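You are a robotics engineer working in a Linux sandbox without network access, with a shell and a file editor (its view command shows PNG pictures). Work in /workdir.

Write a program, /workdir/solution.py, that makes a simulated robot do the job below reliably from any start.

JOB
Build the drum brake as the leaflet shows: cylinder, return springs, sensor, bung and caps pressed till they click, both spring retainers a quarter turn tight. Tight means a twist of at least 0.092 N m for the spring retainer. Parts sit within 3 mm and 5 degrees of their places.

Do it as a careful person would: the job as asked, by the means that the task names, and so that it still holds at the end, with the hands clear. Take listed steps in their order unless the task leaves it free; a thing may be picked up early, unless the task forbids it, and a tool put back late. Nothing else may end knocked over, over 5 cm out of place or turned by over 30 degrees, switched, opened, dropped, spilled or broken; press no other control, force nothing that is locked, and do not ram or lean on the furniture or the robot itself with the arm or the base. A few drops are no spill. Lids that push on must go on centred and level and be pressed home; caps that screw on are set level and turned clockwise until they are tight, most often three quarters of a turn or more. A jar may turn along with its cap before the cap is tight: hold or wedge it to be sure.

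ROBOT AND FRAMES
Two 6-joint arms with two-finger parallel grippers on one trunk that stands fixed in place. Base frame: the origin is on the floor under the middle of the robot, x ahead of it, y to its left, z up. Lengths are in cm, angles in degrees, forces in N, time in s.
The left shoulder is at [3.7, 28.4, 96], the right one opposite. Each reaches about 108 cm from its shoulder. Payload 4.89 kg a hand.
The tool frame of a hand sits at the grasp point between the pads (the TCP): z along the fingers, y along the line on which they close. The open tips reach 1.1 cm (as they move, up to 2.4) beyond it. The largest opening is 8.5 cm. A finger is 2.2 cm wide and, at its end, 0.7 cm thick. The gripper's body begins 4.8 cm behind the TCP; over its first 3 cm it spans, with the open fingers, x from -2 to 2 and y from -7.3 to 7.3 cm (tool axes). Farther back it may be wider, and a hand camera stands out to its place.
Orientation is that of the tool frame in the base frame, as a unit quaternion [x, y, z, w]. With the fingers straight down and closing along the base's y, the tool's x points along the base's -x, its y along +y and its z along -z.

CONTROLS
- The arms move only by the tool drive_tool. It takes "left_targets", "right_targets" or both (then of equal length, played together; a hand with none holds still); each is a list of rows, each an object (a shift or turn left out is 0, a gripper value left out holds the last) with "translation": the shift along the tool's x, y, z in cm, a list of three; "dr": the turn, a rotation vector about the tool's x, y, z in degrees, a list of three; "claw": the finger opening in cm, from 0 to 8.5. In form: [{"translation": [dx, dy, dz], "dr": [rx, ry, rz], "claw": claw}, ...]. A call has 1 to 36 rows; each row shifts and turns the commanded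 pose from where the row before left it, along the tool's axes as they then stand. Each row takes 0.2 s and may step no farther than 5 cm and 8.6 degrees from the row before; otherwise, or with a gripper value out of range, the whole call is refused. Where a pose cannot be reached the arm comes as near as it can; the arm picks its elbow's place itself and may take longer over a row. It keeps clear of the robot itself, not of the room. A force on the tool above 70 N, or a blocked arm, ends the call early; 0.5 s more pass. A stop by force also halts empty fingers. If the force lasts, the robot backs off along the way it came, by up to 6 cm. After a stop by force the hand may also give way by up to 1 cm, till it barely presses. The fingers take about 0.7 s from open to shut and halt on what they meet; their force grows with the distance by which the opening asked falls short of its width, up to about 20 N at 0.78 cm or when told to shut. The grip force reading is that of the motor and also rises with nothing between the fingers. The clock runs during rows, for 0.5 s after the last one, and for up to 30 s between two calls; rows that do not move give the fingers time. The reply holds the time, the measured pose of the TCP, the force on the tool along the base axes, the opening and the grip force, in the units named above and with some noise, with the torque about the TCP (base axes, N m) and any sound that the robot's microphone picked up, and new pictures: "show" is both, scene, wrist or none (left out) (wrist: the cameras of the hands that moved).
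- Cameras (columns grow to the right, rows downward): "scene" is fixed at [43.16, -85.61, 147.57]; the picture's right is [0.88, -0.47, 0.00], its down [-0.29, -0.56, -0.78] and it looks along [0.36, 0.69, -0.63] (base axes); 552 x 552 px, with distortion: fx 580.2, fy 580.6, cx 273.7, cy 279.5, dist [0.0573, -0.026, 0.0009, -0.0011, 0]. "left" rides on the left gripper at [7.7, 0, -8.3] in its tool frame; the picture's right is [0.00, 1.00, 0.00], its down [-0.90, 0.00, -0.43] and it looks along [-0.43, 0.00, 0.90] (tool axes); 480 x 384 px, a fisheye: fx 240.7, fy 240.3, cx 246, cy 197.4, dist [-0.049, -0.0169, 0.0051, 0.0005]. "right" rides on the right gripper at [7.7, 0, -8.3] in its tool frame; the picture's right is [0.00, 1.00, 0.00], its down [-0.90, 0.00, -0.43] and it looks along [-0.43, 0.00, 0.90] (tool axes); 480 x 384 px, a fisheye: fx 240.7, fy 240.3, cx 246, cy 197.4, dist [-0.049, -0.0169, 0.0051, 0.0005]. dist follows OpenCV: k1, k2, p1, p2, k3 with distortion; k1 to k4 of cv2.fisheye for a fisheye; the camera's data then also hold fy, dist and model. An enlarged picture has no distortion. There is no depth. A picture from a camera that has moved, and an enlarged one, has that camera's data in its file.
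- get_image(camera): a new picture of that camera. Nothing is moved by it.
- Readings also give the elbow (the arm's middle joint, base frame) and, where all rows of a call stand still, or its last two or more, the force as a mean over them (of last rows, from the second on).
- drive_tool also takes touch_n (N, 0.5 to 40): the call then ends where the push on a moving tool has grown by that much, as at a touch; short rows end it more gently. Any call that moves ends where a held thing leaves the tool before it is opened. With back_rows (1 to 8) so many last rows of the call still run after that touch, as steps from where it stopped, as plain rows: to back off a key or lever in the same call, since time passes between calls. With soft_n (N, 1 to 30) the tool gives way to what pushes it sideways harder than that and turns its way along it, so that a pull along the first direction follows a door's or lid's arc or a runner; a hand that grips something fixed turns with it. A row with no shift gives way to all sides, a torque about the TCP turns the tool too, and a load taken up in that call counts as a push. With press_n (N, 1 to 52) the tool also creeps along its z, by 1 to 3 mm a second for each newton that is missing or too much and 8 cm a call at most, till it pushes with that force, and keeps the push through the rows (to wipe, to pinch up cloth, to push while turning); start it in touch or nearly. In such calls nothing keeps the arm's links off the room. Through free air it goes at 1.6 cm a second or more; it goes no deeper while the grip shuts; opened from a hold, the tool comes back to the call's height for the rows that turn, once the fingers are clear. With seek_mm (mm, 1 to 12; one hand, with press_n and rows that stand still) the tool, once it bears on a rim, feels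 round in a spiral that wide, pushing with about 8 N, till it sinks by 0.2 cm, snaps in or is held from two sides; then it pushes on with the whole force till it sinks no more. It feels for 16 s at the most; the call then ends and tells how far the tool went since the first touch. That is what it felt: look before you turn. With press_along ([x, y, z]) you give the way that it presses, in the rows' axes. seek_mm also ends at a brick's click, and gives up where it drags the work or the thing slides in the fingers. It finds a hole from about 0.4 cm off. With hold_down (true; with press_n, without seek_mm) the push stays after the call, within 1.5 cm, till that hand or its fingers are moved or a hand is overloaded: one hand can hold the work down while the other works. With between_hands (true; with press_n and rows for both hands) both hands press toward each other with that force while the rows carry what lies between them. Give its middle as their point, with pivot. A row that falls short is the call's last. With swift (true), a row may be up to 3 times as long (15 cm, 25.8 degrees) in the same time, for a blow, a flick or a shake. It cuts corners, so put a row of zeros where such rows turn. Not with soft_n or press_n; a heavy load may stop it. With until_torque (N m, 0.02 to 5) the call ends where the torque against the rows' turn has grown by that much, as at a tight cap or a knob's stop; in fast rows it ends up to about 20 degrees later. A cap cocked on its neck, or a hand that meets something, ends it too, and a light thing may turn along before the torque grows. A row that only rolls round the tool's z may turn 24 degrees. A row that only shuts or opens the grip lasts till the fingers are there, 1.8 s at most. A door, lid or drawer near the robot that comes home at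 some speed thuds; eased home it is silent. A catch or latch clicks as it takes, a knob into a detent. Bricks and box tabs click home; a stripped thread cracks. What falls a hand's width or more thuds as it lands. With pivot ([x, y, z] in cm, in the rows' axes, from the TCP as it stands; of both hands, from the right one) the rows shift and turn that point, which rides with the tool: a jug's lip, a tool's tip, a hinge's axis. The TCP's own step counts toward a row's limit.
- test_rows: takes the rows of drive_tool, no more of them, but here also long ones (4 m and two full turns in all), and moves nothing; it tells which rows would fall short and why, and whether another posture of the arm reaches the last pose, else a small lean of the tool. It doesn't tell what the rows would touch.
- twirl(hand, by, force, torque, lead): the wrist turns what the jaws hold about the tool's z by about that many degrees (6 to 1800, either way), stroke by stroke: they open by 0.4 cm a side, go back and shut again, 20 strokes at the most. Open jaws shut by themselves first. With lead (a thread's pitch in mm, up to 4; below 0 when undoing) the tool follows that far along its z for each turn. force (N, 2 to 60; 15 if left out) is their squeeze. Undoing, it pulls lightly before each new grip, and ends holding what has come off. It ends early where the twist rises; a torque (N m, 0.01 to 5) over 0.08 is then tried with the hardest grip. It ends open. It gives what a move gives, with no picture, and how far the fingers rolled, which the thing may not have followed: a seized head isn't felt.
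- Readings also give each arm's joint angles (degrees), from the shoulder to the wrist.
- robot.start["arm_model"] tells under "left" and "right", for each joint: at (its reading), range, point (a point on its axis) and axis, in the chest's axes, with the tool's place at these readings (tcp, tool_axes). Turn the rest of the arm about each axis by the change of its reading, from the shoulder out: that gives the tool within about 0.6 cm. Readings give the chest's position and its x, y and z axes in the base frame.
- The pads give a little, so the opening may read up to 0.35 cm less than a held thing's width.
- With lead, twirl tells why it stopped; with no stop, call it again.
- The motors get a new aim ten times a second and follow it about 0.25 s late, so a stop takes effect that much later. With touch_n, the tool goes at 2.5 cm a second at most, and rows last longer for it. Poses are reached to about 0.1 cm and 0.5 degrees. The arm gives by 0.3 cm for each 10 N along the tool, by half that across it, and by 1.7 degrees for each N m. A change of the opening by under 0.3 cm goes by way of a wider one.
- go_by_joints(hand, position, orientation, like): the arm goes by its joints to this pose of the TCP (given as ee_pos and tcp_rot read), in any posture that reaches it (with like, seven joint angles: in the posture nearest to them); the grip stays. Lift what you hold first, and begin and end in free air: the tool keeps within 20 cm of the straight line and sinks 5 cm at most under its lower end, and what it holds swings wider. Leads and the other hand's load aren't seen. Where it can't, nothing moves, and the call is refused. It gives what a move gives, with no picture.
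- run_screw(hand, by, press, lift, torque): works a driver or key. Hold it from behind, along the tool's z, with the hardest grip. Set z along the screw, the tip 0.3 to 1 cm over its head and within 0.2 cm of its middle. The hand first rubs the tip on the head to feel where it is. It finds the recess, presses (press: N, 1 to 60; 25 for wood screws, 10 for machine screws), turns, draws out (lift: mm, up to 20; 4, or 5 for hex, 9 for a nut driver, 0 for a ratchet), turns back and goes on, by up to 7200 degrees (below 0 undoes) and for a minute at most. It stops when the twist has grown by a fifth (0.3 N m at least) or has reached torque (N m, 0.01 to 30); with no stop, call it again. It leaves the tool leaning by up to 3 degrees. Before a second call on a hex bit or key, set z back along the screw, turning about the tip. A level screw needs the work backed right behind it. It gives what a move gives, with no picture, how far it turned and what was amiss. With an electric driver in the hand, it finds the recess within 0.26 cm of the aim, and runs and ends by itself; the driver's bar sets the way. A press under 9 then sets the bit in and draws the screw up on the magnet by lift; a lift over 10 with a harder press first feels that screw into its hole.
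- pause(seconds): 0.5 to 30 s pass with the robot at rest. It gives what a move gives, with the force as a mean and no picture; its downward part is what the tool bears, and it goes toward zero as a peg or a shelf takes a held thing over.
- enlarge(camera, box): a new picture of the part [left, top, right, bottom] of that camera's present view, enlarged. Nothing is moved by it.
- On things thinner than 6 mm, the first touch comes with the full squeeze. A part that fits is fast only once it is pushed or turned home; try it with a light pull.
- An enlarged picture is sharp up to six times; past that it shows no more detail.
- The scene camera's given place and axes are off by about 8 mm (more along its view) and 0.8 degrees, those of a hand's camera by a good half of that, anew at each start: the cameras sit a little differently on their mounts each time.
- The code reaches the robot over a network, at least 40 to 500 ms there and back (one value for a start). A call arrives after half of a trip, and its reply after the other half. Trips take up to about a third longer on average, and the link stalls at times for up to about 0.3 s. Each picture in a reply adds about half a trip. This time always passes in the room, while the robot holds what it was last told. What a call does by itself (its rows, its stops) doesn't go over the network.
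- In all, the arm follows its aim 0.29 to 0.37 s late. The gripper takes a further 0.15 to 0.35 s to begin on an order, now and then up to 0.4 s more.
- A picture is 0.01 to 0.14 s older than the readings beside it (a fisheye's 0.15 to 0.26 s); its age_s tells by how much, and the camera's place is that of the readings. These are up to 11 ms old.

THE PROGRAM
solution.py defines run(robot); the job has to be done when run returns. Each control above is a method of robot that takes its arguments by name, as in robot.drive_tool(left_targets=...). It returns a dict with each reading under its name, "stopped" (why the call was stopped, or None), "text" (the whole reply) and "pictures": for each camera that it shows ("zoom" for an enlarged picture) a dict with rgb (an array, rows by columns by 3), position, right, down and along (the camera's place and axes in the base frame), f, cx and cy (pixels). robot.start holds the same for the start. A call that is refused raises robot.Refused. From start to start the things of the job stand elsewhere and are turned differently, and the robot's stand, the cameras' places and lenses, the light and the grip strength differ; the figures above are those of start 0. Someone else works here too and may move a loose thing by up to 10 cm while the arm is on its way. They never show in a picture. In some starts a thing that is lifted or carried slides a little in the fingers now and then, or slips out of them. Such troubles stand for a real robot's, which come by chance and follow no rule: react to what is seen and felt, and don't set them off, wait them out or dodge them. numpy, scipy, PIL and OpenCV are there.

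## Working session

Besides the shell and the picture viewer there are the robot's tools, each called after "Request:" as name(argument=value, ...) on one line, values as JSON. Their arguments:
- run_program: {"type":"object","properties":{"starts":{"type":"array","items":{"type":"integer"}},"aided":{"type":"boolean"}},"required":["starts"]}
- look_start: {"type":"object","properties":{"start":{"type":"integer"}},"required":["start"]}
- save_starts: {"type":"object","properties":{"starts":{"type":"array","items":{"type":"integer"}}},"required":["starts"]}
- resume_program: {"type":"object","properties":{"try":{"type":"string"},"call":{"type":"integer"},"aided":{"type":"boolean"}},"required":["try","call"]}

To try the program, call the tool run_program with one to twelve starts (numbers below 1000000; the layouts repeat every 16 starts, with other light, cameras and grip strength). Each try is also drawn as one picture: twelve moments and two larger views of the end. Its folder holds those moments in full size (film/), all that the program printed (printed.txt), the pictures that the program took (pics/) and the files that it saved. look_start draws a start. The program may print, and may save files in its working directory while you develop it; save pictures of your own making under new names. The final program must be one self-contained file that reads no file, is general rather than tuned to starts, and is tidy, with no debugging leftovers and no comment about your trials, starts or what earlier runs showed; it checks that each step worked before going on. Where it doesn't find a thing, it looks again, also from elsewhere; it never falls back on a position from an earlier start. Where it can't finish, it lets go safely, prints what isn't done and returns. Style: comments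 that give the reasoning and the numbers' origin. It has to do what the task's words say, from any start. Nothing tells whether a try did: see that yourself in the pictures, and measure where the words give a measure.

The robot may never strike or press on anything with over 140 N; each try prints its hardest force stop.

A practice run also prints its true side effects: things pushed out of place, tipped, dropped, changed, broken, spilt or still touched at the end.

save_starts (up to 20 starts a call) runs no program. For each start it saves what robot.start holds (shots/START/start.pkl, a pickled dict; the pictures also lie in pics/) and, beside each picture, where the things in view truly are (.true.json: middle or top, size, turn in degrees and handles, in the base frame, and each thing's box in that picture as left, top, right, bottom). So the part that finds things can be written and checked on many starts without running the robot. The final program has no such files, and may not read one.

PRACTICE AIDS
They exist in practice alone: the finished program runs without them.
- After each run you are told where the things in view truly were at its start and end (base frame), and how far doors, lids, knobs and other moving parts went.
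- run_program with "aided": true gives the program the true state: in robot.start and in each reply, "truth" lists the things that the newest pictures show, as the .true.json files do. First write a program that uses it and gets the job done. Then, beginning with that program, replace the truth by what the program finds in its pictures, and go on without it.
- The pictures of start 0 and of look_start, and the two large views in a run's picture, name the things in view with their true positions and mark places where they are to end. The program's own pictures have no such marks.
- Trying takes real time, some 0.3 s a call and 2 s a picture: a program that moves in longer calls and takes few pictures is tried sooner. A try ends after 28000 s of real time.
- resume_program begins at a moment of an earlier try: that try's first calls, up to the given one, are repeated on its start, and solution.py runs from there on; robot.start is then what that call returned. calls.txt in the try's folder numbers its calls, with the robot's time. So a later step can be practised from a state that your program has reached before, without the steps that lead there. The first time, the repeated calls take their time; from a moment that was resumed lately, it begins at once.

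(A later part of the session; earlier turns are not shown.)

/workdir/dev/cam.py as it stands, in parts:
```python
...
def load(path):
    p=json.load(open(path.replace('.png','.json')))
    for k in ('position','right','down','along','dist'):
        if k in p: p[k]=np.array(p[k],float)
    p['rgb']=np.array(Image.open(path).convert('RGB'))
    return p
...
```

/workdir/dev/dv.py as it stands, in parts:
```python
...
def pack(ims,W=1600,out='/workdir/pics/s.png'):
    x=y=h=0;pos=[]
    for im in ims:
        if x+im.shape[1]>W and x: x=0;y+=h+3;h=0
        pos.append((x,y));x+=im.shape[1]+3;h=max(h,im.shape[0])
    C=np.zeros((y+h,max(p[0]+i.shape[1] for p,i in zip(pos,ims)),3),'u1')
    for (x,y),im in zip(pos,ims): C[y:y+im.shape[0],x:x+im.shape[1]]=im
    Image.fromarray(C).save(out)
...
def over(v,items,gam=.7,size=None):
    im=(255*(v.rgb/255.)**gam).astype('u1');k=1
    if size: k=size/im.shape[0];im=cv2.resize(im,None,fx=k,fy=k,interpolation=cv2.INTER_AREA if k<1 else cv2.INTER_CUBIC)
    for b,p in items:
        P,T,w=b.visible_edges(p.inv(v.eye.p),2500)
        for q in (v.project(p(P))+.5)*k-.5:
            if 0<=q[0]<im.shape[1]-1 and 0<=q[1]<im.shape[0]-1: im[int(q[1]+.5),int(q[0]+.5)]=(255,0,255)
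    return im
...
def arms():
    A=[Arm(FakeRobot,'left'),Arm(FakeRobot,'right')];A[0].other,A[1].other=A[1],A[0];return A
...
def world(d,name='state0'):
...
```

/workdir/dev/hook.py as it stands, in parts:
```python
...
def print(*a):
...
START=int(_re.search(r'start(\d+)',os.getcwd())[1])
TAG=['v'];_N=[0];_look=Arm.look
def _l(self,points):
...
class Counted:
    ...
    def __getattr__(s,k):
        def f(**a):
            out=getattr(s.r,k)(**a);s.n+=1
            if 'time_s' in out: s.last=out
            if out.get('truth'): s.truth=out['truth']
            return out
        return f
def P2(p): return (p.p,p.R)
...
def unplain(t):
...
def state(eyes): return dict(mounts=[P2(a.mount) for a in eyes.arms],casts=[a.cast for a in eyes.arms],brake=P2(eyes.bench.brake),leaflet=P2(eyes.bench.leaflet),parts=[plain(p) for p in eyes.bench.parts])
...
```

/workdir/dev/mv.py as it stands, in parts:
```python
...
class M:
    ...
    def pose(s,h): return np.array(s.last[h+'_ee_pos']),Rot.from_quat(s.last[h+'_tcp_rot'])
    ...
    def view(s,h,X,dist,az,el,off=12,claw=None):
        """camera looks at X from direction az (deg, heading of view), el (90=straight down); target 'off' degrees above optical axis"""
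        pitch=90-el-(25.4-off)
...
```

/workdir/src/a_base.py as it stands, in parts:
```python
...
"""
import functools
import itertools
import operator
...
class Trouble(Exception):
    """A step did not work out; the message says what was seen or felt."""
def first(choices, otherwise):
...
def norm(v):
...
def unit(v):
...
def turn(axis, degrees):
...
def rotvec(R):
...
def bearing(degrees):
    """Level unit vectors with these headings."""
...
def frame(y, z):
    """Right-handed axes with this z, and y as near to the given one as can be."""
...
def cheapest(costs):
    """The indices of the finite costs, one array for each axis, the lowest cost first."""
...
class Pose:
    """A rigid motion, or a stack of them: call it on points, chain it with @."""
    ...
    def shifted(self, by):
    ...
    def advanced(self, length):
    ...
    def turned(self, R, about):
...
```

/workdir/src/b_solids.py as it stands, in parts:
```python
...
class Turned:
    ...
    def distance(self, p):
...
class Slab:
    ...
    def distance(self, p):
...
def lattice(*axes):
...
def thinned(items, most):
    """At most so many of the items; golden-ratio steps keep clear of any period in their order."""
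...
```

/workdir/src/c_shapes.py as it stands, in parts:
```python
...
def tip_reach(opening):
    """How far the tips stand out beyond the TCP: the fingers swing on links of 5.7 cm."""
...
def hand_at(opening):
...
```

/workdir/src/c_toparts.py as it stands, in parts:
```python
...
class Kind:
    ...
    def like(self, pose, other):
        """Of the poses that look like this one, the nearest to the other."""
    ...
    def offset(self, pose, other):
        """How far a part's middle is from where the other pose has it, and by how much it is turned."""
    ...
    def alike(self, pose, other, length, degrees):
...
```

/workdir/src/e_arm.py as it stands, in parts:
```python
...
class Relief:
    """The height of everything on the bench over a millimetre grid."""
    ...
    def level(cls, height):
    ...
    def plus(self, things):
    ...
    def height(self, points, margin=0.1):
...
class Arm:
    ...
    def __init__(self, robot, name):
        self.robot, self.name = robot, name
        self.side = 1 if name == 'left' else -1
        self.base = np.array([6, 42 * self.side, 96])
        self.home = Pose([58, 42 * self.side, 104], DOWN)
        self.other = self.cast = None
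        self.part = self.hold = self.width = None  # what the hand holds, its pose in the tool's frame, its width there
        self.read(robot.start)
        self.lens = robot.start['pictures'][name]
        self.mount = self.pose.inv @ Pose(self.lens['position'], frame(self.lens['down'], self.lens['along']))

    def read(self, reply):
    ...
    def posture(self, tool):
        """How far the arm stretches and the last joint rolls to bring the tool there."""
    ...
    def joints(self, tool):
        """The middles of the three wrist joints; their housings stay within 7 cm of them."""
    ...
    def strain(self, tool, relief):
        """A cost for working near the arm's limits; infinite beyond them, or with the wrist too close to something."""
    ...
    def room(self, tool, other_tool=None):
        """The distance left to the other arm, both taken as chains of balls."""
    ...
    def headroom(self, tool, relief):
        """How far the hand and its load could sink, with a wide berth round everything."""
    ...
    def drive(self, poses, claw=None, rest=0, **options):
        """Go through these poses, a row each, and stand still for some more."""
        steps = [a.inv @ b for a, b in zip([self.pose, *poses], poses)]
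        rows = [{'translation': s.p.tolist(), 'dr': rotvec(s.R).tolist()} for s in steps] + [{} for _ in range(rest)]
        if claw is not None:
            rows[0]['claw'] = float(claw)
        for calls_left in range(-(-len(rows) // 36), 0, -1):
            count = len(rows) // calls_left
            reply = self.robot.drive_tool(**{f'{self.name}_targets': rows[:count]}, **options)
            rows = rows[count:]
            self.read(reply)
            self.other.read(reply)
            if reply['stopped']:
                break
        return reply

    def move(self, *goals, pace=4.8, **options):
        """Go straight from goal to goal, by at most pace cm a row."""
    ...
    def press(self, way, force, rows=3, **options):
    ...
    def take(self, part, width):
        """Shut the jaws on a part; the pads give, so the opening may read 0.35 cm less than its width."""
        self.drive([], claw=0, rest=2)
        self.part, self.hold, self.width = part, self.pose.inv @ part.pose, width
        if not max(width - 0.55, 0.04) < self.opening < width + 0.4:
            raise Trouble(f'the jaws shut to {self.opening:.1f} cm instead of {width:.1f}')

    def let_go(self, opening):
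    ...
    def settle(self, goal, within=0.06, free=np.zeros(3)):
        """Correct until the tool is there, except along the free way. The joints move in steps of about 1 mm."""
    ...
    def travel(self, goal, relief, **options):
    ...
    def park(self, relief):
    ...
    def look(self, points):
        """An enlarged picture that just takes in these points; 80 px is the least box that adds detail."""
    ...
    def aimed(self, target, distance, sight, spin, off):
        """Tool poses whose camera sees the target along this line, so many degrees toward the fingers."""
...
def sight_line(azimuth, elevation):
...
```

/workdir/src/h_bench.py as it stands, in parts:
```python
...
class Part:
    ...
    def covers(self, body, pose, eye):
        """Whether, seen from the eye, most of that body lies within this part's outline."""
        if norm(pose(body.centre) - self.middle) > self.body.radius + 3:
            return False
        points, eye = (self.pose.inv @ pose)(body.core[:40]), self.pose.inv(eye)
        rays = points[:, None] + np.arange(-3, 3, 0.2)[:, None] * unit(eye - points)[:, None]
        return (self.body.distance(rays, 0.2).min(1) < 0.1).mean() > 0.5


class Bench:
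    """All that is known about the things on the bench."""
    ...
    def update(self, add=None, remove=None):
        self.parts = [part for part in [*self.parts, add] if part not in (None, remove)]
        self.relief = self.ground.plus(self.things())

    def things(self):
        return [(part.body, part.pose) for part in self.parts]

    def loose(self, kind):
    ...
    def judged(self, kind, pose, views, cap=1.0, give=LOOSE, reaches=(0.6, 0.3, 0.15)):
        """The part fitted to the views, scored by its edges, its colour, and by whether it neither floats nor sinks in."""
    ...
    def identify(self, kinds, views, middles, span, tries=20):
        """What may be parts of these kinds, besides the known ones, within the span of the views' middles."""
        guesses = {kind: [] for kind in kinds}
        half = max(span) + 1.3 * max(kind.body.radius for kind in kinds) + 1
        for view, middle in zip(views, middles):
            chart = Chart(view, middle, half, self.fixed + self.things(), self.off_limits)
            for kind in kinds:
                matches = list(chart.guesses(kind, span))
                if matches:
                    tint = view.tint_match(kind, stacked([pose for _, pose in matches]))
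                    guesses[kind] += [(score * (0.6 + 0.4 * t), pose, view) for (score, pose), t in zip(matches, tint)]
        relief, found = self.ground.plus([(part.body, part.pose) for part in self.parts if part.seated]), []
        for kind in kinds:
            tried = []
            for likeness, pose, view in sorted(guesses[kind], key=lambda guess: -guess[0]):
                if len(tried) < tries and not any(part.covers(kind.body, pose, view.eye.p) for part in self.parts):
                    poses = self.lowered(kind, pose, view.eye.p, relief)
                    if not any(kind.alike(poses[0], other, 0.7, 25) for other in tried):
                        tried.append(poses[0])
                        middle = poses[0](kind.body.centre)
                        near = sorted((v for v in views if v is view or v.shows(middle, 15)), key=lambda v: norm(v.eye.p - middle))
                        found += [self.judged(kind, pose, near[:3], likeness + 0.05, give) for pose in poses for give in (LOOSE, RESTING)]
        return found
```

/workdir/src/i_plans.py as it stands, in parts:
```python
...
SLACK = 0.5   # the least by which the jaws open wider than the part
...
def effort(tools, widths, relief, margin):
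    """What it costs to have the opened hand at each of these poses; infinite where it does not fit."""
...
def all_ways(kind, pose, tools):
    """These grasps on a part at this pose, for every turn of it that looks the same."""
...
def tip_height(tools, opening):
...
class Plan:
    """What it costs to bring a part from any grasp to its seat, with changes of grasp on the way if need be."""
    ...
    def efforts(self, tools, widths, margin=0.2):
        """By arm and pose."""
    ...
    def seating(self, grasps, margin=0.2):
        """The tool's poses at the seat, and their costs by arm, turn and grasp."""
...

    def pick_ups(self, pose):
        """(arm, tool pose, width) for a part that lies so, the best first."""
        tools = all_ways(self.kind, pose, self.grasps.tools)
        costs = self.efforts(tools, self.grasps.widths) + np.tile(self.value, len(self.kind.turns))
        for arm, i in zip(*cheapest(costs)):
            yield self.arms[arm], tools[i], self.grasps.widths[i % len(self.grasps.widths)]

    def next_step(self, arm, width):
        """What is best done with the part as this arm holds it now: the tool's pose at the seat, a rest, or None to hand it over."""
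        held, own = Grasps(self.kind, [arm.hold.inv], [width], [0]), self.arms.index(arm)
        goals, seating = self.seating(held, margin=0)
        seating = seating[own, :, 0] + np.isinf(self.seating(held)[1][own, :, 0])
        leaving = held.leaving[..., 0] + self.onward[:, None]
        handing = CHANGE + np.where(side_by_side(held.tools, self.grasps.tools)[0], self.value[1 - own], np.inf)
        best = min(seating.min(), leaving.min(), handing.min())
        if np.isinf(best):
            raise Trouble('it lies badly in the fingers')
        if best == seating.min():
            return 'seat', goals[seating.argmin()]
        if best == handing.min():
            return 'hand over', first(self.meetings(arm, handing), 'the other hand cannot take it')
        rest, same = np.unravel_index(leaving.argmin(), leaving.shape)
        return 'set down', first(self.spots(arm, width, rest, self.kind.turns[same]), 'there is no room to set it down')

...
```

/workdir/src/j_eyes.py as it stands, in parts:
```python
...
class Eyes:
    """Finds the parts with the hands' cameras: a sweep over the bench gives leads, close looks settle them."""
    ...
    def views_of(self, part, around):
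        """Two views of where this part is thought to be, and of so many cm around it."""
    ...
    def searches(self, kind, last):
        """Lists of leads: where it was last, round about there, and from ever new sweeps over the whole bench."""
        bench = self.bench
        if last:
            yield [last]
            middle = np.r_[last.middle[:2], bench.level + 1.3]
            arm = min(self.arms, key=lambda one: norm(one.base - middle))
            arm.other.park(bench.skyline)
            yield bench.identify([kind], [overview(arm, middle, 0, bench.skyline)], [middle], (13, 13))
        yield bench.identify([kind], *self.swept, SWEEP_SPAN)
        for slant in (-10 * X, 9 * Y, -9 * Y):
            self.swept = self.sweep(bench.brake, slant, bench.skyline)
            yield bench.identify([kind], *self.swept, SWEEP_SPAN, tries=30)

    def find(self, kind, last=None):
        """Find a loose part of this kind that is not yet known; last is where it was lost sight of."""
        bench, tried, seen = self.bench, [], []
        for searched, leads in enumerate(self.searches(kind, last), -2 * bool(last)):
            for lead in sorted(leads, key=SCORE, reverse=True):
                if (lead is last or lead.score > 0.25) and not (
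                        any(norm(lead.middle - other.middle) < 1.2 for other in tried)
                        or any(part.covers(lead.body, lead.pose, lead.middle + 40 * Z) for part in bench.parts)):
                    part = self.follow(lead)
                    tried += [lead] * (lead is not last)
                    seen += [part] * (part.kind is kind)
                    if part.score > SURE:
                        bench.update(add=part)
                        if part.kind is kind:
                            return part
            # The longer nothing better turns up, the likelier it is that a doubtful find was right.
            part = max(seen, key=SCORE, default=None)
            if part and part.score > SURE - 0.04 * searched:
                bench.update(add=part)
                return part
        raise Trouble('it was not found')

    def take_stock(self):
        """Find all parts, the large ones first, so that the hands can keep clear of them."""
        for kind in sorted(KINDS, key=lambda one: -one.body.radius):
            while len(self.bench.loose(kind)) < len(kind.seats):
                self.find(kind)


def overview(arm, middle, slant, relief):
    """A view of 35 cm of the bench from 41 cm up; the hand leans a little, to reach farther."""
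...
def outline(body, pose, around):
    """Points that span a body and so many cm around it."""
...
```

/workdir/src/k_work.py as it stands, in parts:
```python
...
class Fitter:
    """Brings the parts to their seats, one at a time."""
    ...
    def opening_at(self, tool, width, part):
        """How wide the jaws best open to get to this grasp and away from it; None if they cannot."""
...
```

```bash
cd /workdir
./dv <<'E'
b,st=world('018_start0','state621');A=arms()
F=Fitter.__new__(Fitter);F.bench=b;F.arms=A
part=b.loose(LEVER)[0];print(part.pose.p,part.pose.R,part.pose(part.body.skin)[:,2].min())
t=time.time();plan=Plan(LEVER,b.brake@LEVER.seats[0],A,b);print(time.time()-t,np.isfinite(plan.value).sum(1),plan.value.shape,np.isfinite(plan.seating(plan.grasps)[1]).sum())
b.update(remove=part)
L=list(plan.pick_ups(part.pose));print(len(L))
for arm,tool,w in L[:5]: print(arm.name,tool.p,tool.z,w,F.opening_at(tool,w,part),tip_height(tool,w+.5))
vs=lws('016_start0/*views_of*')[12:14]
pack([over(v,[(part.body,part.pose)]) for v in vs])
E
```

```text
[ 99.223 -44.269  74.087] [[ 0.769 -0.64   0.012]
 [ 0.64   0.769 -0.001]
 [-0.008  0.009  1.   ]] 74.00546932955605
0.14698314666748047 [2438 2440] (2, 2442) 220
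0
```

```bash
cd /workdir; ./dv <<'E'
b,st=world('018_start0','state621');A=arms()
part=b.loose(LEVER)[0];b.update(remove=part)
plan=Plan(LEVER,b.brake@LEVER.seats[0],A,b)
tools=all_ways(LEVER,part.pose,plan.grasps.tools)
e=effort(tools,plan.grasps.widths,b.relief,.2);ok=np.isfinite(e);print(ok.sum())
a=A[1];s,r=a.posture(tools[ok]);s4=a.posture(tools[ok].shifted(4*Z))[0];g=b.relief.gap(a.joints(tools[ok]),7)
for i in np.argsort(s)[:12]: print(tools[ok][i].z,tools[ok][i].R[:,1],s[i],s4[i],r[i],g[i])
print(b.leaflet.p,b.leaflet.R[:,0])
E
```

```text
322
[ 0.063 -0.246 -0.967] [-0.957 -0.289  0.011] 85.37903754198983 85.63598580178764 -108.60312183482931 16.52613628961487
[ 0.063 -0.246 -0.967] [ 0.957  0.289 -0.011] 85.37903754198983 85.63598580178764 71.39687816517069 16.52613628961487
[ 0.063 -0.246 -0.967] [ 0.957  0.289 -0.011] 85.37987231490156 85.6427296946883 71.41658127028309 16.65186351542664
[ 0.063 -0.246 -0.967] [-0.957 -0.289  0.011] 85.37987231490156 85.6427296946883 -108.58341872971691 16.65186351542664
[ 0.063 -0.246 -0.967] [-0.957 -0.289  0.011] 85.3905311963367 85.64864912961902 -108.63663771269867 16.553348914437194
[ 0.063 -0.246 -0.967] [ 0.957  0.289 -0.011] 85.3905311963367 85.64864912961902 71.36336228730133 16.553348914437194
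[ 0.063 -0.246 -0.967] [ 0.957  0.289 -0.011] 85.39209128913403 85.66020698189682 71.39669817849969 16.766118065810957
[ 0.063 -0.246 -0.967] [-0.957 -0.289  0.011] 85.39209128913403 85.66020698189682 -108.60330182150031 16.766118065810957
[ 0.063 -0.246 -0.967] [-0.957 -0.289  0.011] 85.39328122982394 85.667303125692 -108.58359933541676 16.89184529162273
[ 0.063 -0.246 -0.967] [ 0.957  0.289 -0.011] 85.39328122982394 85.667303125692 71.41640066458324 16.89184529162273
[ 0.063 -0.246 -0.967] [ 0.957  0.289 -0.011] 85.56095350727733 85.81595527834294 70.80732436828085 16.52116676996215
[ 0.063 -0.246 -0.967] [-0.957 -0.289  0.011] 85.56095350727733 85.81595527834294 -109.19267563171915 16.52116676996215
[104.504  -6.358  74.022] [-0.016 -1.     0.   ]
```

```bash
cd /workdir; ./dv <<'E'
# ---- arm
sub('e_',"""            self.read(reply)
            self.other.read(reply)
            if reply['stopped']:
""","""            self.clicked |= 'snap' in reply.get('heard', '')
            self.read(reply)
            self.other.read(reply)
            for arm in (self, self.other):
                if arm.part:
                    arm.part.pose = arm.pose @ arm.hold
                    if arm.opening < 0.15:
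                        raise Trouble('it slipped out of the fingers')
            if reply['stopped']:
""")
sub('e_',"        self.other = self.cast = None\n","        self.other = self.cast = None\n        self.clicked = False\n")
sub('e_',"if not max(width - 0.55, 0.04) < self.opening","if not max(width - 0.45, 0.15) < self.opening")
# ---- plans
s=open('/workdir/src/i_plans.py').read()
i=s.index('    def pick_ups');j=s.index('    def next_step')
s=s[:i]+'''    def pick_ups(self, pose):
        """(arm, tool pose, width, the part's pose once gripped) for a part that lies so, the best first.

        A long part that lies crosswise at the end of the reach is taken askew; the jaws turn it as they shut.
        """
        square, widths = all_ways(self.kind, pose, self.grasps.tools), self.grasps.widths
        for askew in (0, 20, -20, 40, -40, 55, -55):
            tools = Pose(square.advanced(2).p, turn(Z, askew) @ square.R).advanced(-2)
            costs = self.efforts(tools, widths) + np.tile(self.value, len(self.kind.turns))
            for arm, i in itertools.islice(zip(*cheapest(costs)), 400):
                gripped = tools[i] @ square[i].inv @ pose
                if not askew or self.bench.relief.gap(gripped(self.kind.body.skin), 0.2) > -0.2:
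                    yield self.arms[arm], tools[i], widths[i % len(widths)], gripped

    def pushes(self):
        """(arm, tool pose) with the shut fingertips on top of the seated part, the best first."""
        azimuth, elevation, spin = lattice(range(0, 360, 30), (89, 75, 62), range(0, 360, 30)).T
        axes = frame(bearing(spin), sight_line(azimuth, elevation))
        tools = Pose(self.seat(self.kind.body.high * Z) - tip_reach(0) * axes[..., 2], axes)
        return ((self.arms[arm], tools[i]) for arm, i in zip(*cheapest(self.efforts(tools, 0))))

'''+s[j:]
open('/workdir/src/i_plans.py','w').write(s)
# ---- bench
sub('h_',"""        self.relief = self.ground.plus(self.things())
""","""        self.relief = self.ground.plus(self.things())
        if add and (add.pose(add.body.skin)[:, 2] > self.skyline.height(add.pose(add.body.skin), 0) + 0.5).any():
            self.skyline = self.skyline.plus([(add.body, add.pose)])
""")
sub('h_','''        if norm(pose(body.centre) - self.middle) > self.body.radius + 3:''','''        if self.seated or norm(pose(body.centre) - self.middle) > self.body.radius + 3:''')
sub('h_',"within this part's outline.","within this loose part's outline.")
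sub('j_',"""            yield [last]
            middle = np.r_[last.middle[:2], bench.level + 1.3]
            arm = min(self.arms, key=lambda one: norm(one.base - middle))
            arm.other.park(bench.skyline)
            yield bench.identify([kind], [overview(arm, middle, 0, bench.skyline)], [middle], (13, 13))
        yield bench.identify([kind], *self.swept, SWEEP_SPAN)
""","""            last.pose = last.pose.shifted(-max(bench.relief.gap(last.pose(last.body.skin), 0) - 0.2, 0) * Z)
            yield [last]
            arm = min(self.arms, key=lambda one: norm(one.base - last.middle))
            arm.other.park(bench.skyline)
            # it may have fallen on the bench, on the plate or on the parts there
            middles = [np.r_[last.middle[:2], bench.level + height] for height in (1.3, 4, 6.5)]
            views = [overview(arm, middles[0], slant, bench.skyline) for slant in (7 * Y, -7 * Y)]
            yield bench.identify([kind], views * 3, np.repeat(middles, 2, 0), (13, 13))
        else:
            yield bench.identify([kind], *self.swept, SWEEP_SPAN)
""")
sub('h_',"near = sorted((v for v in views if","near = sorted((v for v in set(views) if")
sub('j_',"enumerate(self.searches(kind, last), -2 * bool(last)):\n            for lead in sorted(leads, key=SCORE, reverse=True):","enumerate(self.searches(kind, last), -bool(last)):\n            for lead in sorted(leads, key=SCORE, reverse=True):")
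sub('j_',"""            while len(self.bench.loose(kind)) < len(kind.seats):
                self.find(kind)
""","""            with contextlib.suppress(Trouble):  # a hidden part is looked for again when its turn comes
                while len(self.bench.loose(kind)) < len(kind.seats):
                    self.find(kind)
""")
sub('a_',"import functools\n","import contextlib\nimport functools\n")
E
cat > src/k_work.py <<'E'


# ---------------------------------------------------------------------------- handling

ATTEMPTS = 8
TIGHT = 0.12  # N m: the 0.092 that are asked for, and twice the noise of a mean of three readings


def approach(tool):
    """The steepest way along which the pads can slide past the part's sides."""
    return unit(tool.R[2, 1] * tool.R[:, 1] - Z)


def in_hand(arm, views):
    """The best fit of the held part. The pads square it up and centre it, but it may slide and turn on them."""
    body, pose, (across, closing, ahead) = arm.part.body, arm.part.pose, arm.pose.R.T
    slid = [pose.shifted(x * across + z * ahead) for x, z in ((0, 0.5), (0, 1), (0, -0.5), (0.6, 0), (-0.6, 0), (1.2, 0), (-1.2, 0))]
    swung = [pose.turned(turn(closing, degrees), arm.pose(2 * Z)) for degrees in (6, -6, 15, -15, 30, -30, 55, -55)]
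    fit, *others = (Fit(body, guess, views, belief=(guess, arm.pose.R, (0.6, 0.1, 0.6, 20, 20, 5)), most=300)
                    for guess in [pose, *slid, *swung])
    return max([fit] + [other for other in others if other.score > fit.score + 0.04], key=SCORE)


def seen_from_wrist(arm, view):
    """Where the hand's own camera shows the held part's outline, in cm across its line of sight."""
    body, pose = arm.part.body, arm.part.pose
    sight = frame(arm.pose.R[:, 1], arm.part.middle - view.eye.p)
    fit = Fit(body, pose, [view], (0.25, 0.1), belief=(pose, sight, (0.5, 0.01, 0.01, 0.1, 2, 0.1)))
    return (fit.pose(thinned(body.skin, 50)) - arm.pose.p) @ sight[:, 0], fit.score


def tighten(arm, seat):
    """Turn a retainer to its stop. It draws itself down by 2.7 mm on the way; the last steps are small,
    because the pads ride over its flutes at about 0.17 N m."""
    arm.move(arm.pose.turned(turn(-Z, 72), seat.p), press_n=4, press_along=(-Z @ arm.pose.R).tolist(), rest=1)
    near, twists = arm.pose, []
    for degrees in range(2, 100, 2):
        arm.move(near.turned(turn(-Z, degrees), seat.p))
        twists.append(arm.torque[2] + np.cross((arm.pose.p - seat.p) / 100, arm.force)[2])
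        if sum(twists[-3:]) / 3 > TIGHT - 0.015 * (degrees > 40):
            log('  twist', np.array(twists))  # DEBUG
            return
    log('  twist', np.array(twists))  # DEBUG
    raise Trouble('it did not get tight')


class Fitter:
    """Brings the parts to their seats, one at a time."""

    def __init__(self, arms):
        self.arms, self.eyes = arms, Eyes(arms)
        self.bench = self.eyes.bench
        self.last = None  # the part in work, where it was last known to be
        self.tried = []   # the grasps that were tried on it

    def opening_at(self, tool, width, part):
        """How wide the jaws best open to get to this grasp and away from it; None if they cannot."""
        way = approach(tool)
        for slack, margin in ((2.0, 0.7), (1.3, 0.5), (0.9, 0.3), (3.5, 0.3), (5, 0.3), (SLACK, 0)):
            hand = hand_at(round(min(width + slack, WIDE_OPEN), 1))
            points = np.vstack([tool.shifted(-back * way)(hand.fingers) for back in (0, 0.4, 0.8, 1.5, 2.5)])
            if (self.bench.relief.gap(points, margin) > 0.04
                    and part.body.distance(part.pose.inv(points)).min() > 0.05 + margin / 3):
                return min(width + slack, WIDE_OPEN)
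        return None

    def way_out(self, part, tool, width):
        """The shortest level shift that draws a part from under the plate without meeting anything."""
        bench = self.bench
        points = part.pose(thinned(part.body.skin, 500)) + 0.25 * Z
        low = points[points[:, 2] < bench.brake.p[2] - 0.6]
        fingers = tool(thinned(hand_at(round(width, 1)).fingers, 100)) + 0.25 * Z
        options = []
        for way in bearing(np.arange(0, 360, 15)):
            cost = 0
            for length in np.arange(0, 28, 0.5):
                if (norm((low + length * way - bench.brake.p)[:, :2]) > PLATE_RADIUS + 0.7).all():
                    options.append((cost + length, length * way))
                    break
                moved = np.vstack([points, fingers]) + (length + 0.5) * way
                cost += sum(5 * (body.distance(at.inv(moved), 0.1).min() < 0.05) for body, at in 4 * bench.fixed + bench.things())
        return min(options, key=lambda option: option[0])[1]

    def pick(self, part, plan):
        """Take the part up; the arm that holds it."""
        bench, kind = self.bench, part.kind
        self.last = part
        bench.update(remove=part)
        arm, tool, width, gripped = first(
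            (choice for choice in plan.pick_ups(part.pose)
             if all(np.greater(choice[1].gap(old), (0.6, 20)).any() for old in self.tried) and self.opening_at(*choice[1:3], part)),
            'no hand can get at it')
        self.tried.append(tool)
        way = approach(tool)
        arm.travel(tool.shifted(-4 * way), bench.skyline, claw=self.opening_at(tool, width, part), rest=2)
        fit = Fit(part.body, part.pose, [arm.look(outline(part.body, part.pose, 0.6))], screens=bench.fixed + bench.things(),
                  belief=(part.pose, np.eye(3), (0.2, 0.2, 0.01, 0.3, 0.3, 3)))
        log('  pre', arm.name, tool.z, arm.opening, gripped.gap(part.pose)[1], fit.score, fit.seen, *kind.offset(fit.pose, part.pose))  # DEBUG
        if fit.seen > 0.2 and (fit.score < 0.35 or not kind.alike(fit.pose, part.pose, 0.25, 5)):
            raise Trouble('it is not where it was seen')
        for goal in (tool.shifted(-1.2 * way), tool):
            if arm.move(goal, pace=0.5, touch_n=5)['stopped'] and arm.pose.gap(tool)[0] > 0.25:
                raise Trouble('the fingers met something on their way down')
        part.pose = gripped
        arm.take(part, width)
        if kind.alike(part.pose, plan.seat, kind.depth + 0.3, 15):  # it did not go home and has to come out again
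            lifted = out = arm.pose.shifted((kind.depth + 0.3) * plan.seat.z)
        else:
            lifted = arm.pose.shifted(0.25 * Z)
            out = lifted.shifted(self.way_out(part, tool, width))
        if arm.move(lifted, out, out.shifted(-2.5 * way), pace=0.5, touch_n=12)['stopped']:
            raise Trouble('it did not come free')
        return arm

    def inspect(self, arm):
        """Measure how the part lies in the fingers: the hand's own camera looks between them from one side,
        the other hand's from the other. Gives what the own camera saw, to tell later whether the part has slid."""
        skyline, other, part = self.bench.skyline, arm.other, arm.part
        other.park(skyline)
        station = Pose(self.bench.brake((-5 * arm.side, -7, 13)),
                       turn(Z, -arm.side * min(5 * part.body.radius, 40)) @ frame(arm.side * X, -Z))
        arm.travel(station.shifted(max(2 - arm.headroom(station, skyline), 0) * Z), skyline)
        post = other.aimed(part.middle, max(18, 2.9 * part.body.radius), sight_line(90 * arm.side, 32), 90 - 90 * arm.side, 0)
        post = post.shifted(max(1.5 - other.headroom(post, skyline), 0) * Z)
        while other.room(post) < 4:
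            post = post.advanced(-1)
        other.travel(post, skyline, claw=WIDE_OPEN, rest=2)
        views = [one.look(outline(part.body, part.pose, 1.0)) for one in (arm, other)]
        fit = in_hand(arm, views)
        log('  insp', fit.score, fit.weakest, fit.seen, (arm.pose.inv @ fit.pose)(part.body.centre) - arm.hold(part.body.centre), rotvec(arm.pose.R.T @ fit.pose.R @ arm.hold.R.T), 'w', arm.opening)  # DEBUG
        if fit.score > 0.35:
            part.pose, arm.hold = fit.pose, arm.pose.inv @ fit.pose
        seen = seen_from_wrist(arm, views[0])
        other.park(skyline)
        if fit.score <= 0.35:
            raise Trouble('it could not be made out in the fingers')
        return seen

    def hand_over(self, giver, meeting, grasp, width):
        taker, part, skyline = giver.other, giver.part, self.bench.skyline
        giver.travel(meeting, skyline)
        tool = part.pose @ grasp
        taker.travel(tool.advanced(-12), skyline, claw=min(width + 1.6, WIDE_OPEN))
        try:
            for goal in (tool.advanced(-2.5), tool):
                if taker.move(goal, pace=0.5, touch_n=6)['stopped']:
                    raise Trouble('the hands met while passing it over')
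            taker.take(part, width)
            giver, taker = taker, giver
        finally:  # the hand that is left without the part draws back
            taker.let_go(max(width, float(taker.opening)) + 1.6 * bool(taker.part))
            taker.move(taker.pose.advanced(-12), pace=2)
        return giver

    def set_down(self, arm, tool):
        part = arm.part
        arm.travel(tool.shifted(2 * Z), self.bench.skyline)
        arm.move(tool.shifted(-0.05 * Z), pace=0.2, touch_n=3)
        self.release(arm)
        return self.eyes.find(part.kind, part)

    def release(self, arm):
        arm.let_go(self.opening_at(arm.pose, arm.width, arm.part) or max(arm.width, float(arm.opening)) + SLACK)
        arm.move(arm.pose.shifted(-4 * approach(arm.pose)), pace=0.8)

    def insert(self, arm, goal, seat, seen):
        """Whether the part went into its seat; if not, it is drawn back and still held."""
        part, way = arm.part, -seat.z
        kind = part.kind
        start = goal.shifted(-(kind.depth + 0.35) * way)
        arm.travel(start.shifted(3 * Z), self.bench.skyline, rest=1)
        now = seen_from_wrist(arm, arm.look(outline(part.body, part.pose, 1.0)))
        log('  slid', abs(now[0] - seen[0]).max(), seen[1], now[1])  # DEBUG
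        if abs(now[0] - seen[0]).max() > 0.08 + 0.01 * part.body.radius or now[1] < 0.6 * seen[1]:
            return False

        def short():
            return (goal.p - arm.pose.p) @ way

        def note(what):  # DEBUG
            log('  ', what, (arm.pose.p - goal.p) @ seat.R, arm.force @ seat.R, 'CLICK' * arm.clicked)  # DEBUG

        def home():  # a catch or a thread begins up to 3 mm above the seat
            return arm.clicked or short() < (0.45 if kind is RETAINER else 0.25)

        def push(force):
            for _ in range(4):
                before = short()
                arm.press(way, force, rows=5)
                note(f'p{force}')  # DEBUG
                if home() or before - short() < 0.3:
                    return

        arm.clicked = False
        if not arm.move(start, pace=0.5, touch_n=5)['stopped']:
            arm.settle(start, free=way)
            arm.move(goal, pace=0.2, touch_n=4)
            note('down')  # DEBUG
            push(6)
            if kind.clicks and not arm.clicked:
                push(12)  # from about 15 N on, parts slide in the fingers
            if not home():
                arm.press(way, 10, seek_mm=3)
                note('seek')  # DEBUG
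            if home():
                if kind is RETAINER:
                    tighten(arm, seat)
                return True
        note('back')  # DEBUG
        arm.move(start, start.shifted(3 * Z), pace=0.5)
        return False

    def press_home(self, plan):
        """Press on a part that has not clicked, harder than the grip on its sides allows."""
        arm, tool = first(plan.pushes(), 'there is no room to press on it')
        arm.travel(tool.shifted(2 * Z), self.bench.skyline, claw=0)
        arm.clicked = False
        arm.move(tool, pace=0.2, touch_n=4)
        for force in (14, 22, 30, 40):
            if not arm.clicked:
                arm.press(-Z, force, rows=5)
                log('   top', force, arm.pose.p - tool.p, arm.clicked)  # DEBUG
        arm.move(tool.shifted(3 * Z))
        if not arm.clicked:
            raise Trouble('it did not click')

    def check(self, kind, seat):
        """Look at the seat from two sides. The pawl tips by some 5 degrees until its cap holds it down."""
        views = self.eyes.views_of(Part(kind, seat, 0), 1.0)
        part = self.bench.judged(kind, seat, views, reaches=(0.5, 0.25, 0.12, 0.08))
        log('  check', part.score, (part.middle - seat(kind.body.centre)) @ seat.R, rotvec(seat.R.T @ kind.like(part.pose, seat).R))  # DEBUG
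        if part.score < 0.3 or not kind.alike(part.pose, seat, 0.28, 8 if kind is PAWL else 5):
            raise Trouble('it does not sit right')
        part.seated = True
        self.bench.update(add=part)

    def attempt(self, plan):
        kind, seat = plan.kind, plan.seat
        known = [] if self.last else self.bench.loose(kind)
        arm = self.pick(min(known, key=lambda part: norm(part.middle - seat.p), default=None)
                        or self.eyes.find(kind, self.last), plan)
        for _ in range(6):
            seen = self.inspect(arm)
            step, where = plan.next_step(arm, arm.width)
            log('  step', step)  # DEBUG
            if step == 'hand over':
                arm = self.hand_over(arm, *where)
            elif step == 'set down':
                arm = self.pick(self.set_down(arm, where), plan)
            elif self.insert(arm, where, seat, seen):
                self.release(arm)
                if kind.clicks and not arm.clicked:
                    self.press_home(plan)
                return self.check(kind, seat)
        raise Trouble('it would not go in')

    def free_hands(self):
        """After a trouble: what rests on something is let go there, what hangs in the air is laid on the bench."""
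        bench = self.bench
        for arm in sorted(self.arms, key=lambda one: not one.part):
            part = arm.part
            if part and arm.opening < 0.15:
                arm.let_go(0)
            elif part:
                if bench.relief.gap(part.pose(part.body.skin), 0) > 0.8:
                    tools = Pose(bench.brake(lattice(range(-56, 57, 2), range(-12, 13, 2), [BENCH + 2.6])), DOWN)
                    crowd = sum(bench.relief.height(tools.p, margin) > bench.level + 0.1 for margin in (2, 4, 7))
                    tool = tools[(crowd + arm.strain(tools, bench.skyline) + norm(tools.p - arm.pose.p) / 100).argmin()]
                    arm.travel(tool.shifted((3 + 2 * part.body.radius) * Z), bench.skyline)
                    arm.move(tool, pace=0.4, touch_n=4)
                self.release(arm)
                continue
            if arm.headroom(arm.pose, bench.skyline) < 0:
                arm.move(arm.pose.shifted(-3 * approach(arm.pose)), pace=0.8)

    def fit(self, kind, seat):
        plan = Plan(kind, seat, self.arms, self.bench)
        self.last, self.tried = None, []
        for _ in range(ATTEMPTS):
            try:
                return self.attempt(plan)
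            except Trouble as trouble:
                print(f'{kind.name}: {trouble}')
            try:
                self.free_hands()
            except Trouble:  # it may slip out on the way
                self.free_hands()
        raise Trouble(f'the {kind.name} could not be fitted')


def run(robot):
    arms = [Arm(robot, 'left'), Arm(robot, 'right')]
    arms[0].other, arms[1].other = arms[1], arms[0]
    to_do = [(kind, seat) for kind in KINDS for seat in kind.seats]
    try:
        fitter = Fitter(arms)
        fitter.eyes.take_stock()
        while to_do:
            kind, seat = to_do[0]
            fitter.fit(kind, fitter.bench.brake @ seat)
            to_do.pop(0)
        print('The brake is built.')
    except (Trouble, robot.Refused) as trouble:
        print(f'Stopped: {trouble}. Not fitted: {", ".join(kind.name for kind, _ in to_do)}.')
    for arm in arms:
        if not arm.part:
            arm.park(Relief.level(WORK_HEIGHT + 15))
E
cat > dev/t_build.py <<'E'
log=print
_run=run
class Stop(BaseException): pass
def run(robot):
  global ROBOT
  try:
    ROBOT=robot=Counted(robot)
    if RESUME: robot.n=RESUME[1]
    _run(robot)
  except Stop: pass
  except Exception: print(traceback.format_exc())
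  import resource;print('== END',robot.n,robot.last['time_s'],'cpu',time.process_time(),'MB',resource.getrusage(0).ru_maxrss//1000)
if RESUME:
    def finit(F,A):
        st=pickle.load(open(f'/workdir/runs/{RESUME[0]}/state{RESUME[1]}.pkl','rb'))
        F.arms=A;F.eyes=e=Eyes.__new__(Eyes);e.arms=A
        for a,m,c in zip(A,st['mounts'],st['casts']): a.mount=Pose(*m);a.cast=c
        F.bench=e.bench=Bench(Pose(*st['brake']),Pose(*st['leaflet']));e.bench.parts=[unplain(t) for t in st['parts']];e.bench.update();e.swept=[],[]
    Fitter.__init__=finit;Eyes.take_stock=lambda s:None
_fit=Fitter.fit
def fit(F,kind,seat):
    if any(p.seated and p.kind is kind and norm(p.middle-seat(kind.body.centre))<1 for p in F.bench.parts): return
    TAG[0]=kind.name.replace(' ','')[:7]
    pickle.dump(state(F.eyes),open(f'state{ROBOT.n}.pkl','wb'));print('==',kind.name,ROBOT.n,ROBOT.last.get('time_s'),'pic',_N[0])
    if kind.name==STOP: raise Stop
    _fit(F,kind,seat)
Fitter.fit=fit
_att=Fitter.attempt
def att(F,plan):
    try: return _att(F,plan)
    except Trouble as t: print('!! TROUBLE',ROBOT.n,ROBOT.last['time_s'],'pic',_N[0],[f.name for f in traceback.extract_tb(t.__traceback__)[2:]],[a.pose.p for a in F.arms]);raise
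Fitter.attempt=att
_follow=Eyes.follow
def follow(self,lead):
    p=_follow(self,lead);print('  follow',_N[0]-2,lead.kind.name[:8],lead.score,'->',p.kind.name[:8],p.score,p.middle,p.pose.z[2]);return p
Eyes.follow=follow
_sw=Eyes.sweep
def sw(self,*a): print('  sweep',_N[0]);return _sw(self,*a)
Eyes.sweep=sw
_init=Arm.__init__
def init(self,robot,name):
    if RESUME:
        last=robot.start;robot.start=pickle.load(open(f'/workdir/dev/start{START}.pkl','rb'));_init(self,robot,name);robot.start=last
        if 'time_s' not in robot.last: robot.pause(seconds=.5)
        self.read(robot.last)
    else:
        pickle.dump(dict(robot.start),open(f'/workdir/dev/start{START}.pkl','wb'));_init(self,robot,name)
Arm.__init__=init
E
python - <<'E'
s=open('/workdir/dev/hook.py').read()
s=s.replace("""            return out
        return f""","""            h=out.get('heard','snap');st=out.get('stopped')
            if h!='snap' or st and 'as was asked' not in st: print('  ##',s.n,out.get('time_s'),h,str(st)[:110],out.get('left_gripper_width'),out.get('right_gripper_width'))
            if out.get('time_s',0)>LIMIT: raise Stop
            return out
        return f""").replace("TAG=['v'];","LIMIT=globals().get('LIMIT',3200);TAG=['v'];")
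open('/workdir/dev/hook.py','w').write(s)
E
cat > solution.py <<'E'
RESUME=('018_start0',621);STOP='none'
exec(open('/workdir/dev/hook.py').read())
exec(open('/workdir/dev/t_build.py').read())
E
df -h /workdir | tail -1; du -sh runs/018_start0
```

```text
/dev/vda        252G  4.0G   78G   5% /
80M	runs/018_start0
```

Request:
resume_program(try="018_start0", call=621)

```text
start 0: the program ran to its end; ended at 1677 s after 72 calls; force stops 0; side effects: none; picture: runs/021_start0/film.png
truly, at the start (base frame, cm): brake piston middle [77.3, 47.5, 75.2], turned 116.0 degrees; brake piston middle [61.2, 45.0, 75.2], turned -76.0 degrees; silver brake shoe middle [83.1, 12.5, 75.9], turned -99.0 degrees; blue brake shoe middle [73.5, -14.8, 75.9], turned -130.0 degrees; adjuster strut middle [79.5, 36.5, 76.7], turned -90.0 degrees; yellow hold-down spring middle [85.7, -58.2, 75.1], turned 80.0 degrees; yellow hold-down spring middle [93.4, -19.8, 75.1], turned -131.0 degrees; handbrake lever middle [103.8, -40.3, 74.6], turned 40.0 degrees; adjuster pawl middle [89.6, -36.8, 75.3], turned 86.0 degrees; wheel cylinder middle [101.3, 30.0, 76.1], turned -99.0 degrees; red return spring middle [83.6, 36.2, 75.5], turned -96.0 degrees; green return spring middle [95.4, 43.6, 75.2], turned -157.0 degrees; spring retainer middle [73.6, -50.9, 74.4], turned 51.0 degrees; spring retainer middle [77.7, -28.1, 74.4], turned 73.0 degrees; white pivot cap middle [87.8, -51.7, 74.5], turned -141.0 degrees; white pivot cap middle [92.4, -50.2, 74.5], turned 119.0 degrees
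truly, at the end (base frame, cm): brake piston middle [89.3, -3.5, 79.2], turned -90.0 degrees; brake piston middle [89.2, 1.5, 79.2], turned 90.0 degrees; silver brake shoe middle [80.0, 5.3, 79.2], turned -90.0 degrees; blue brake shoe middle [80.1, -7.3, 79.2], turned -90.0 degrees; adjuster strut middle [83.5, -1.0, 79.4], turned -90.0 degrees; yellow hold-down spring middle [79.7, -10.1, 80.4], turned -170.0 degrees; yellow hold-down spring middle [79.6, 8.2, 80.4], turned -65.0 degrees; handbrake lever middle [80.6, -7.0, 79.9], turned -90.0 degrees; adjuster pawl middle [83.8, 5.1, 79.8], turned -89.0 degrees; wheel cylinder middle [89.3, -1.0, 78.5], turned -89.0 degrees; red return spring middle [86.1, -1.0, 79.5], turned -90.0 degrees; green return spring middle [73.8, -1.0, 79.4], turned -89.0 degrees; spring retainer middle [79.7, -10.2, 82.0], turned 6.0 degrees; spring retainer middle [79.7, 8.2, 82.0], turned 1.0 degrees; white pivot cap middle [85.3, -9.4, 81.0], turned -180.0 degrees; white pivot cap middle [85.2, 7.4, 81.1], turned 151.0 degrees
```

```bash
/workdir/lg
```

```text
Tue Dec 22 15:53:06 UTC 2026
== lever 621 1502.8 pic 0
  pre right [ 0.38 -0.33 -0.87] 5.01 40.0 0.68 0.65 0.11 0.65
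  insp 0.55 0.54 0.65 [-0.09  0.02  0.  ] [1.09 0.24 0.03] w 1.47
  step seat
  slid 0.01 0.54 0.64
   down [0.02 0.   0.02] [ 1.1  0.4 -0.6] 
   p6 [0.02 0.01 0.  ] [ 1.1 -1.3  4.1] 
  check 0.57 [ 0.04 -0.04  0.04] [ 1.85  3.46 -0.37]
== pivot cap 645 1566.5 pic 6
  pre right [ 0.24  0.1  -0.97] 3.38 0.0 0.85 1.0 0.04 0.01
  insp 0.71 0.64 1.0 [-0.03 -0.08  0.01] [-1.41 -0.29 -2.04] w 1.48
  step seat
  slid 0.0 0.63 0.72
   down [ 0.05 -0.08  0.13] [-0.7  0.8  2.8] 
   p6 [-0.02 -0.09  0.08] [-2.4  1.3  5.1] CLICK
  check 0.72 [ 0.01 -0.07  0.1 ] [ 0.17  0.4  -0.  ]
== pivot cap 668 1618.0 pic 12
  pre right [ 0.  0. -1.] 3.53 0.0 0.87 1.0 0.01 0.01
  insp 0.67 0.63 0.99 [-0.01 -0.11 -0.  ] [ 0.41 -0.74 -0.16] w 1.5
  step seat
  slid 0.02 0.62 0.66
   down [-0.02  0.02  0.13] [ 0.9 -0.4  3.1] 
   p6 [0.02 0.01 0.  ] [ 2.7 -0.2  5.9] CLICK
  check 0.75 [0.08 0.02 0.04] [ 0.93 -0.02 -0.  ]
The brake is built.
== END 693 1676.6 cpu 3.74 MB 206
```

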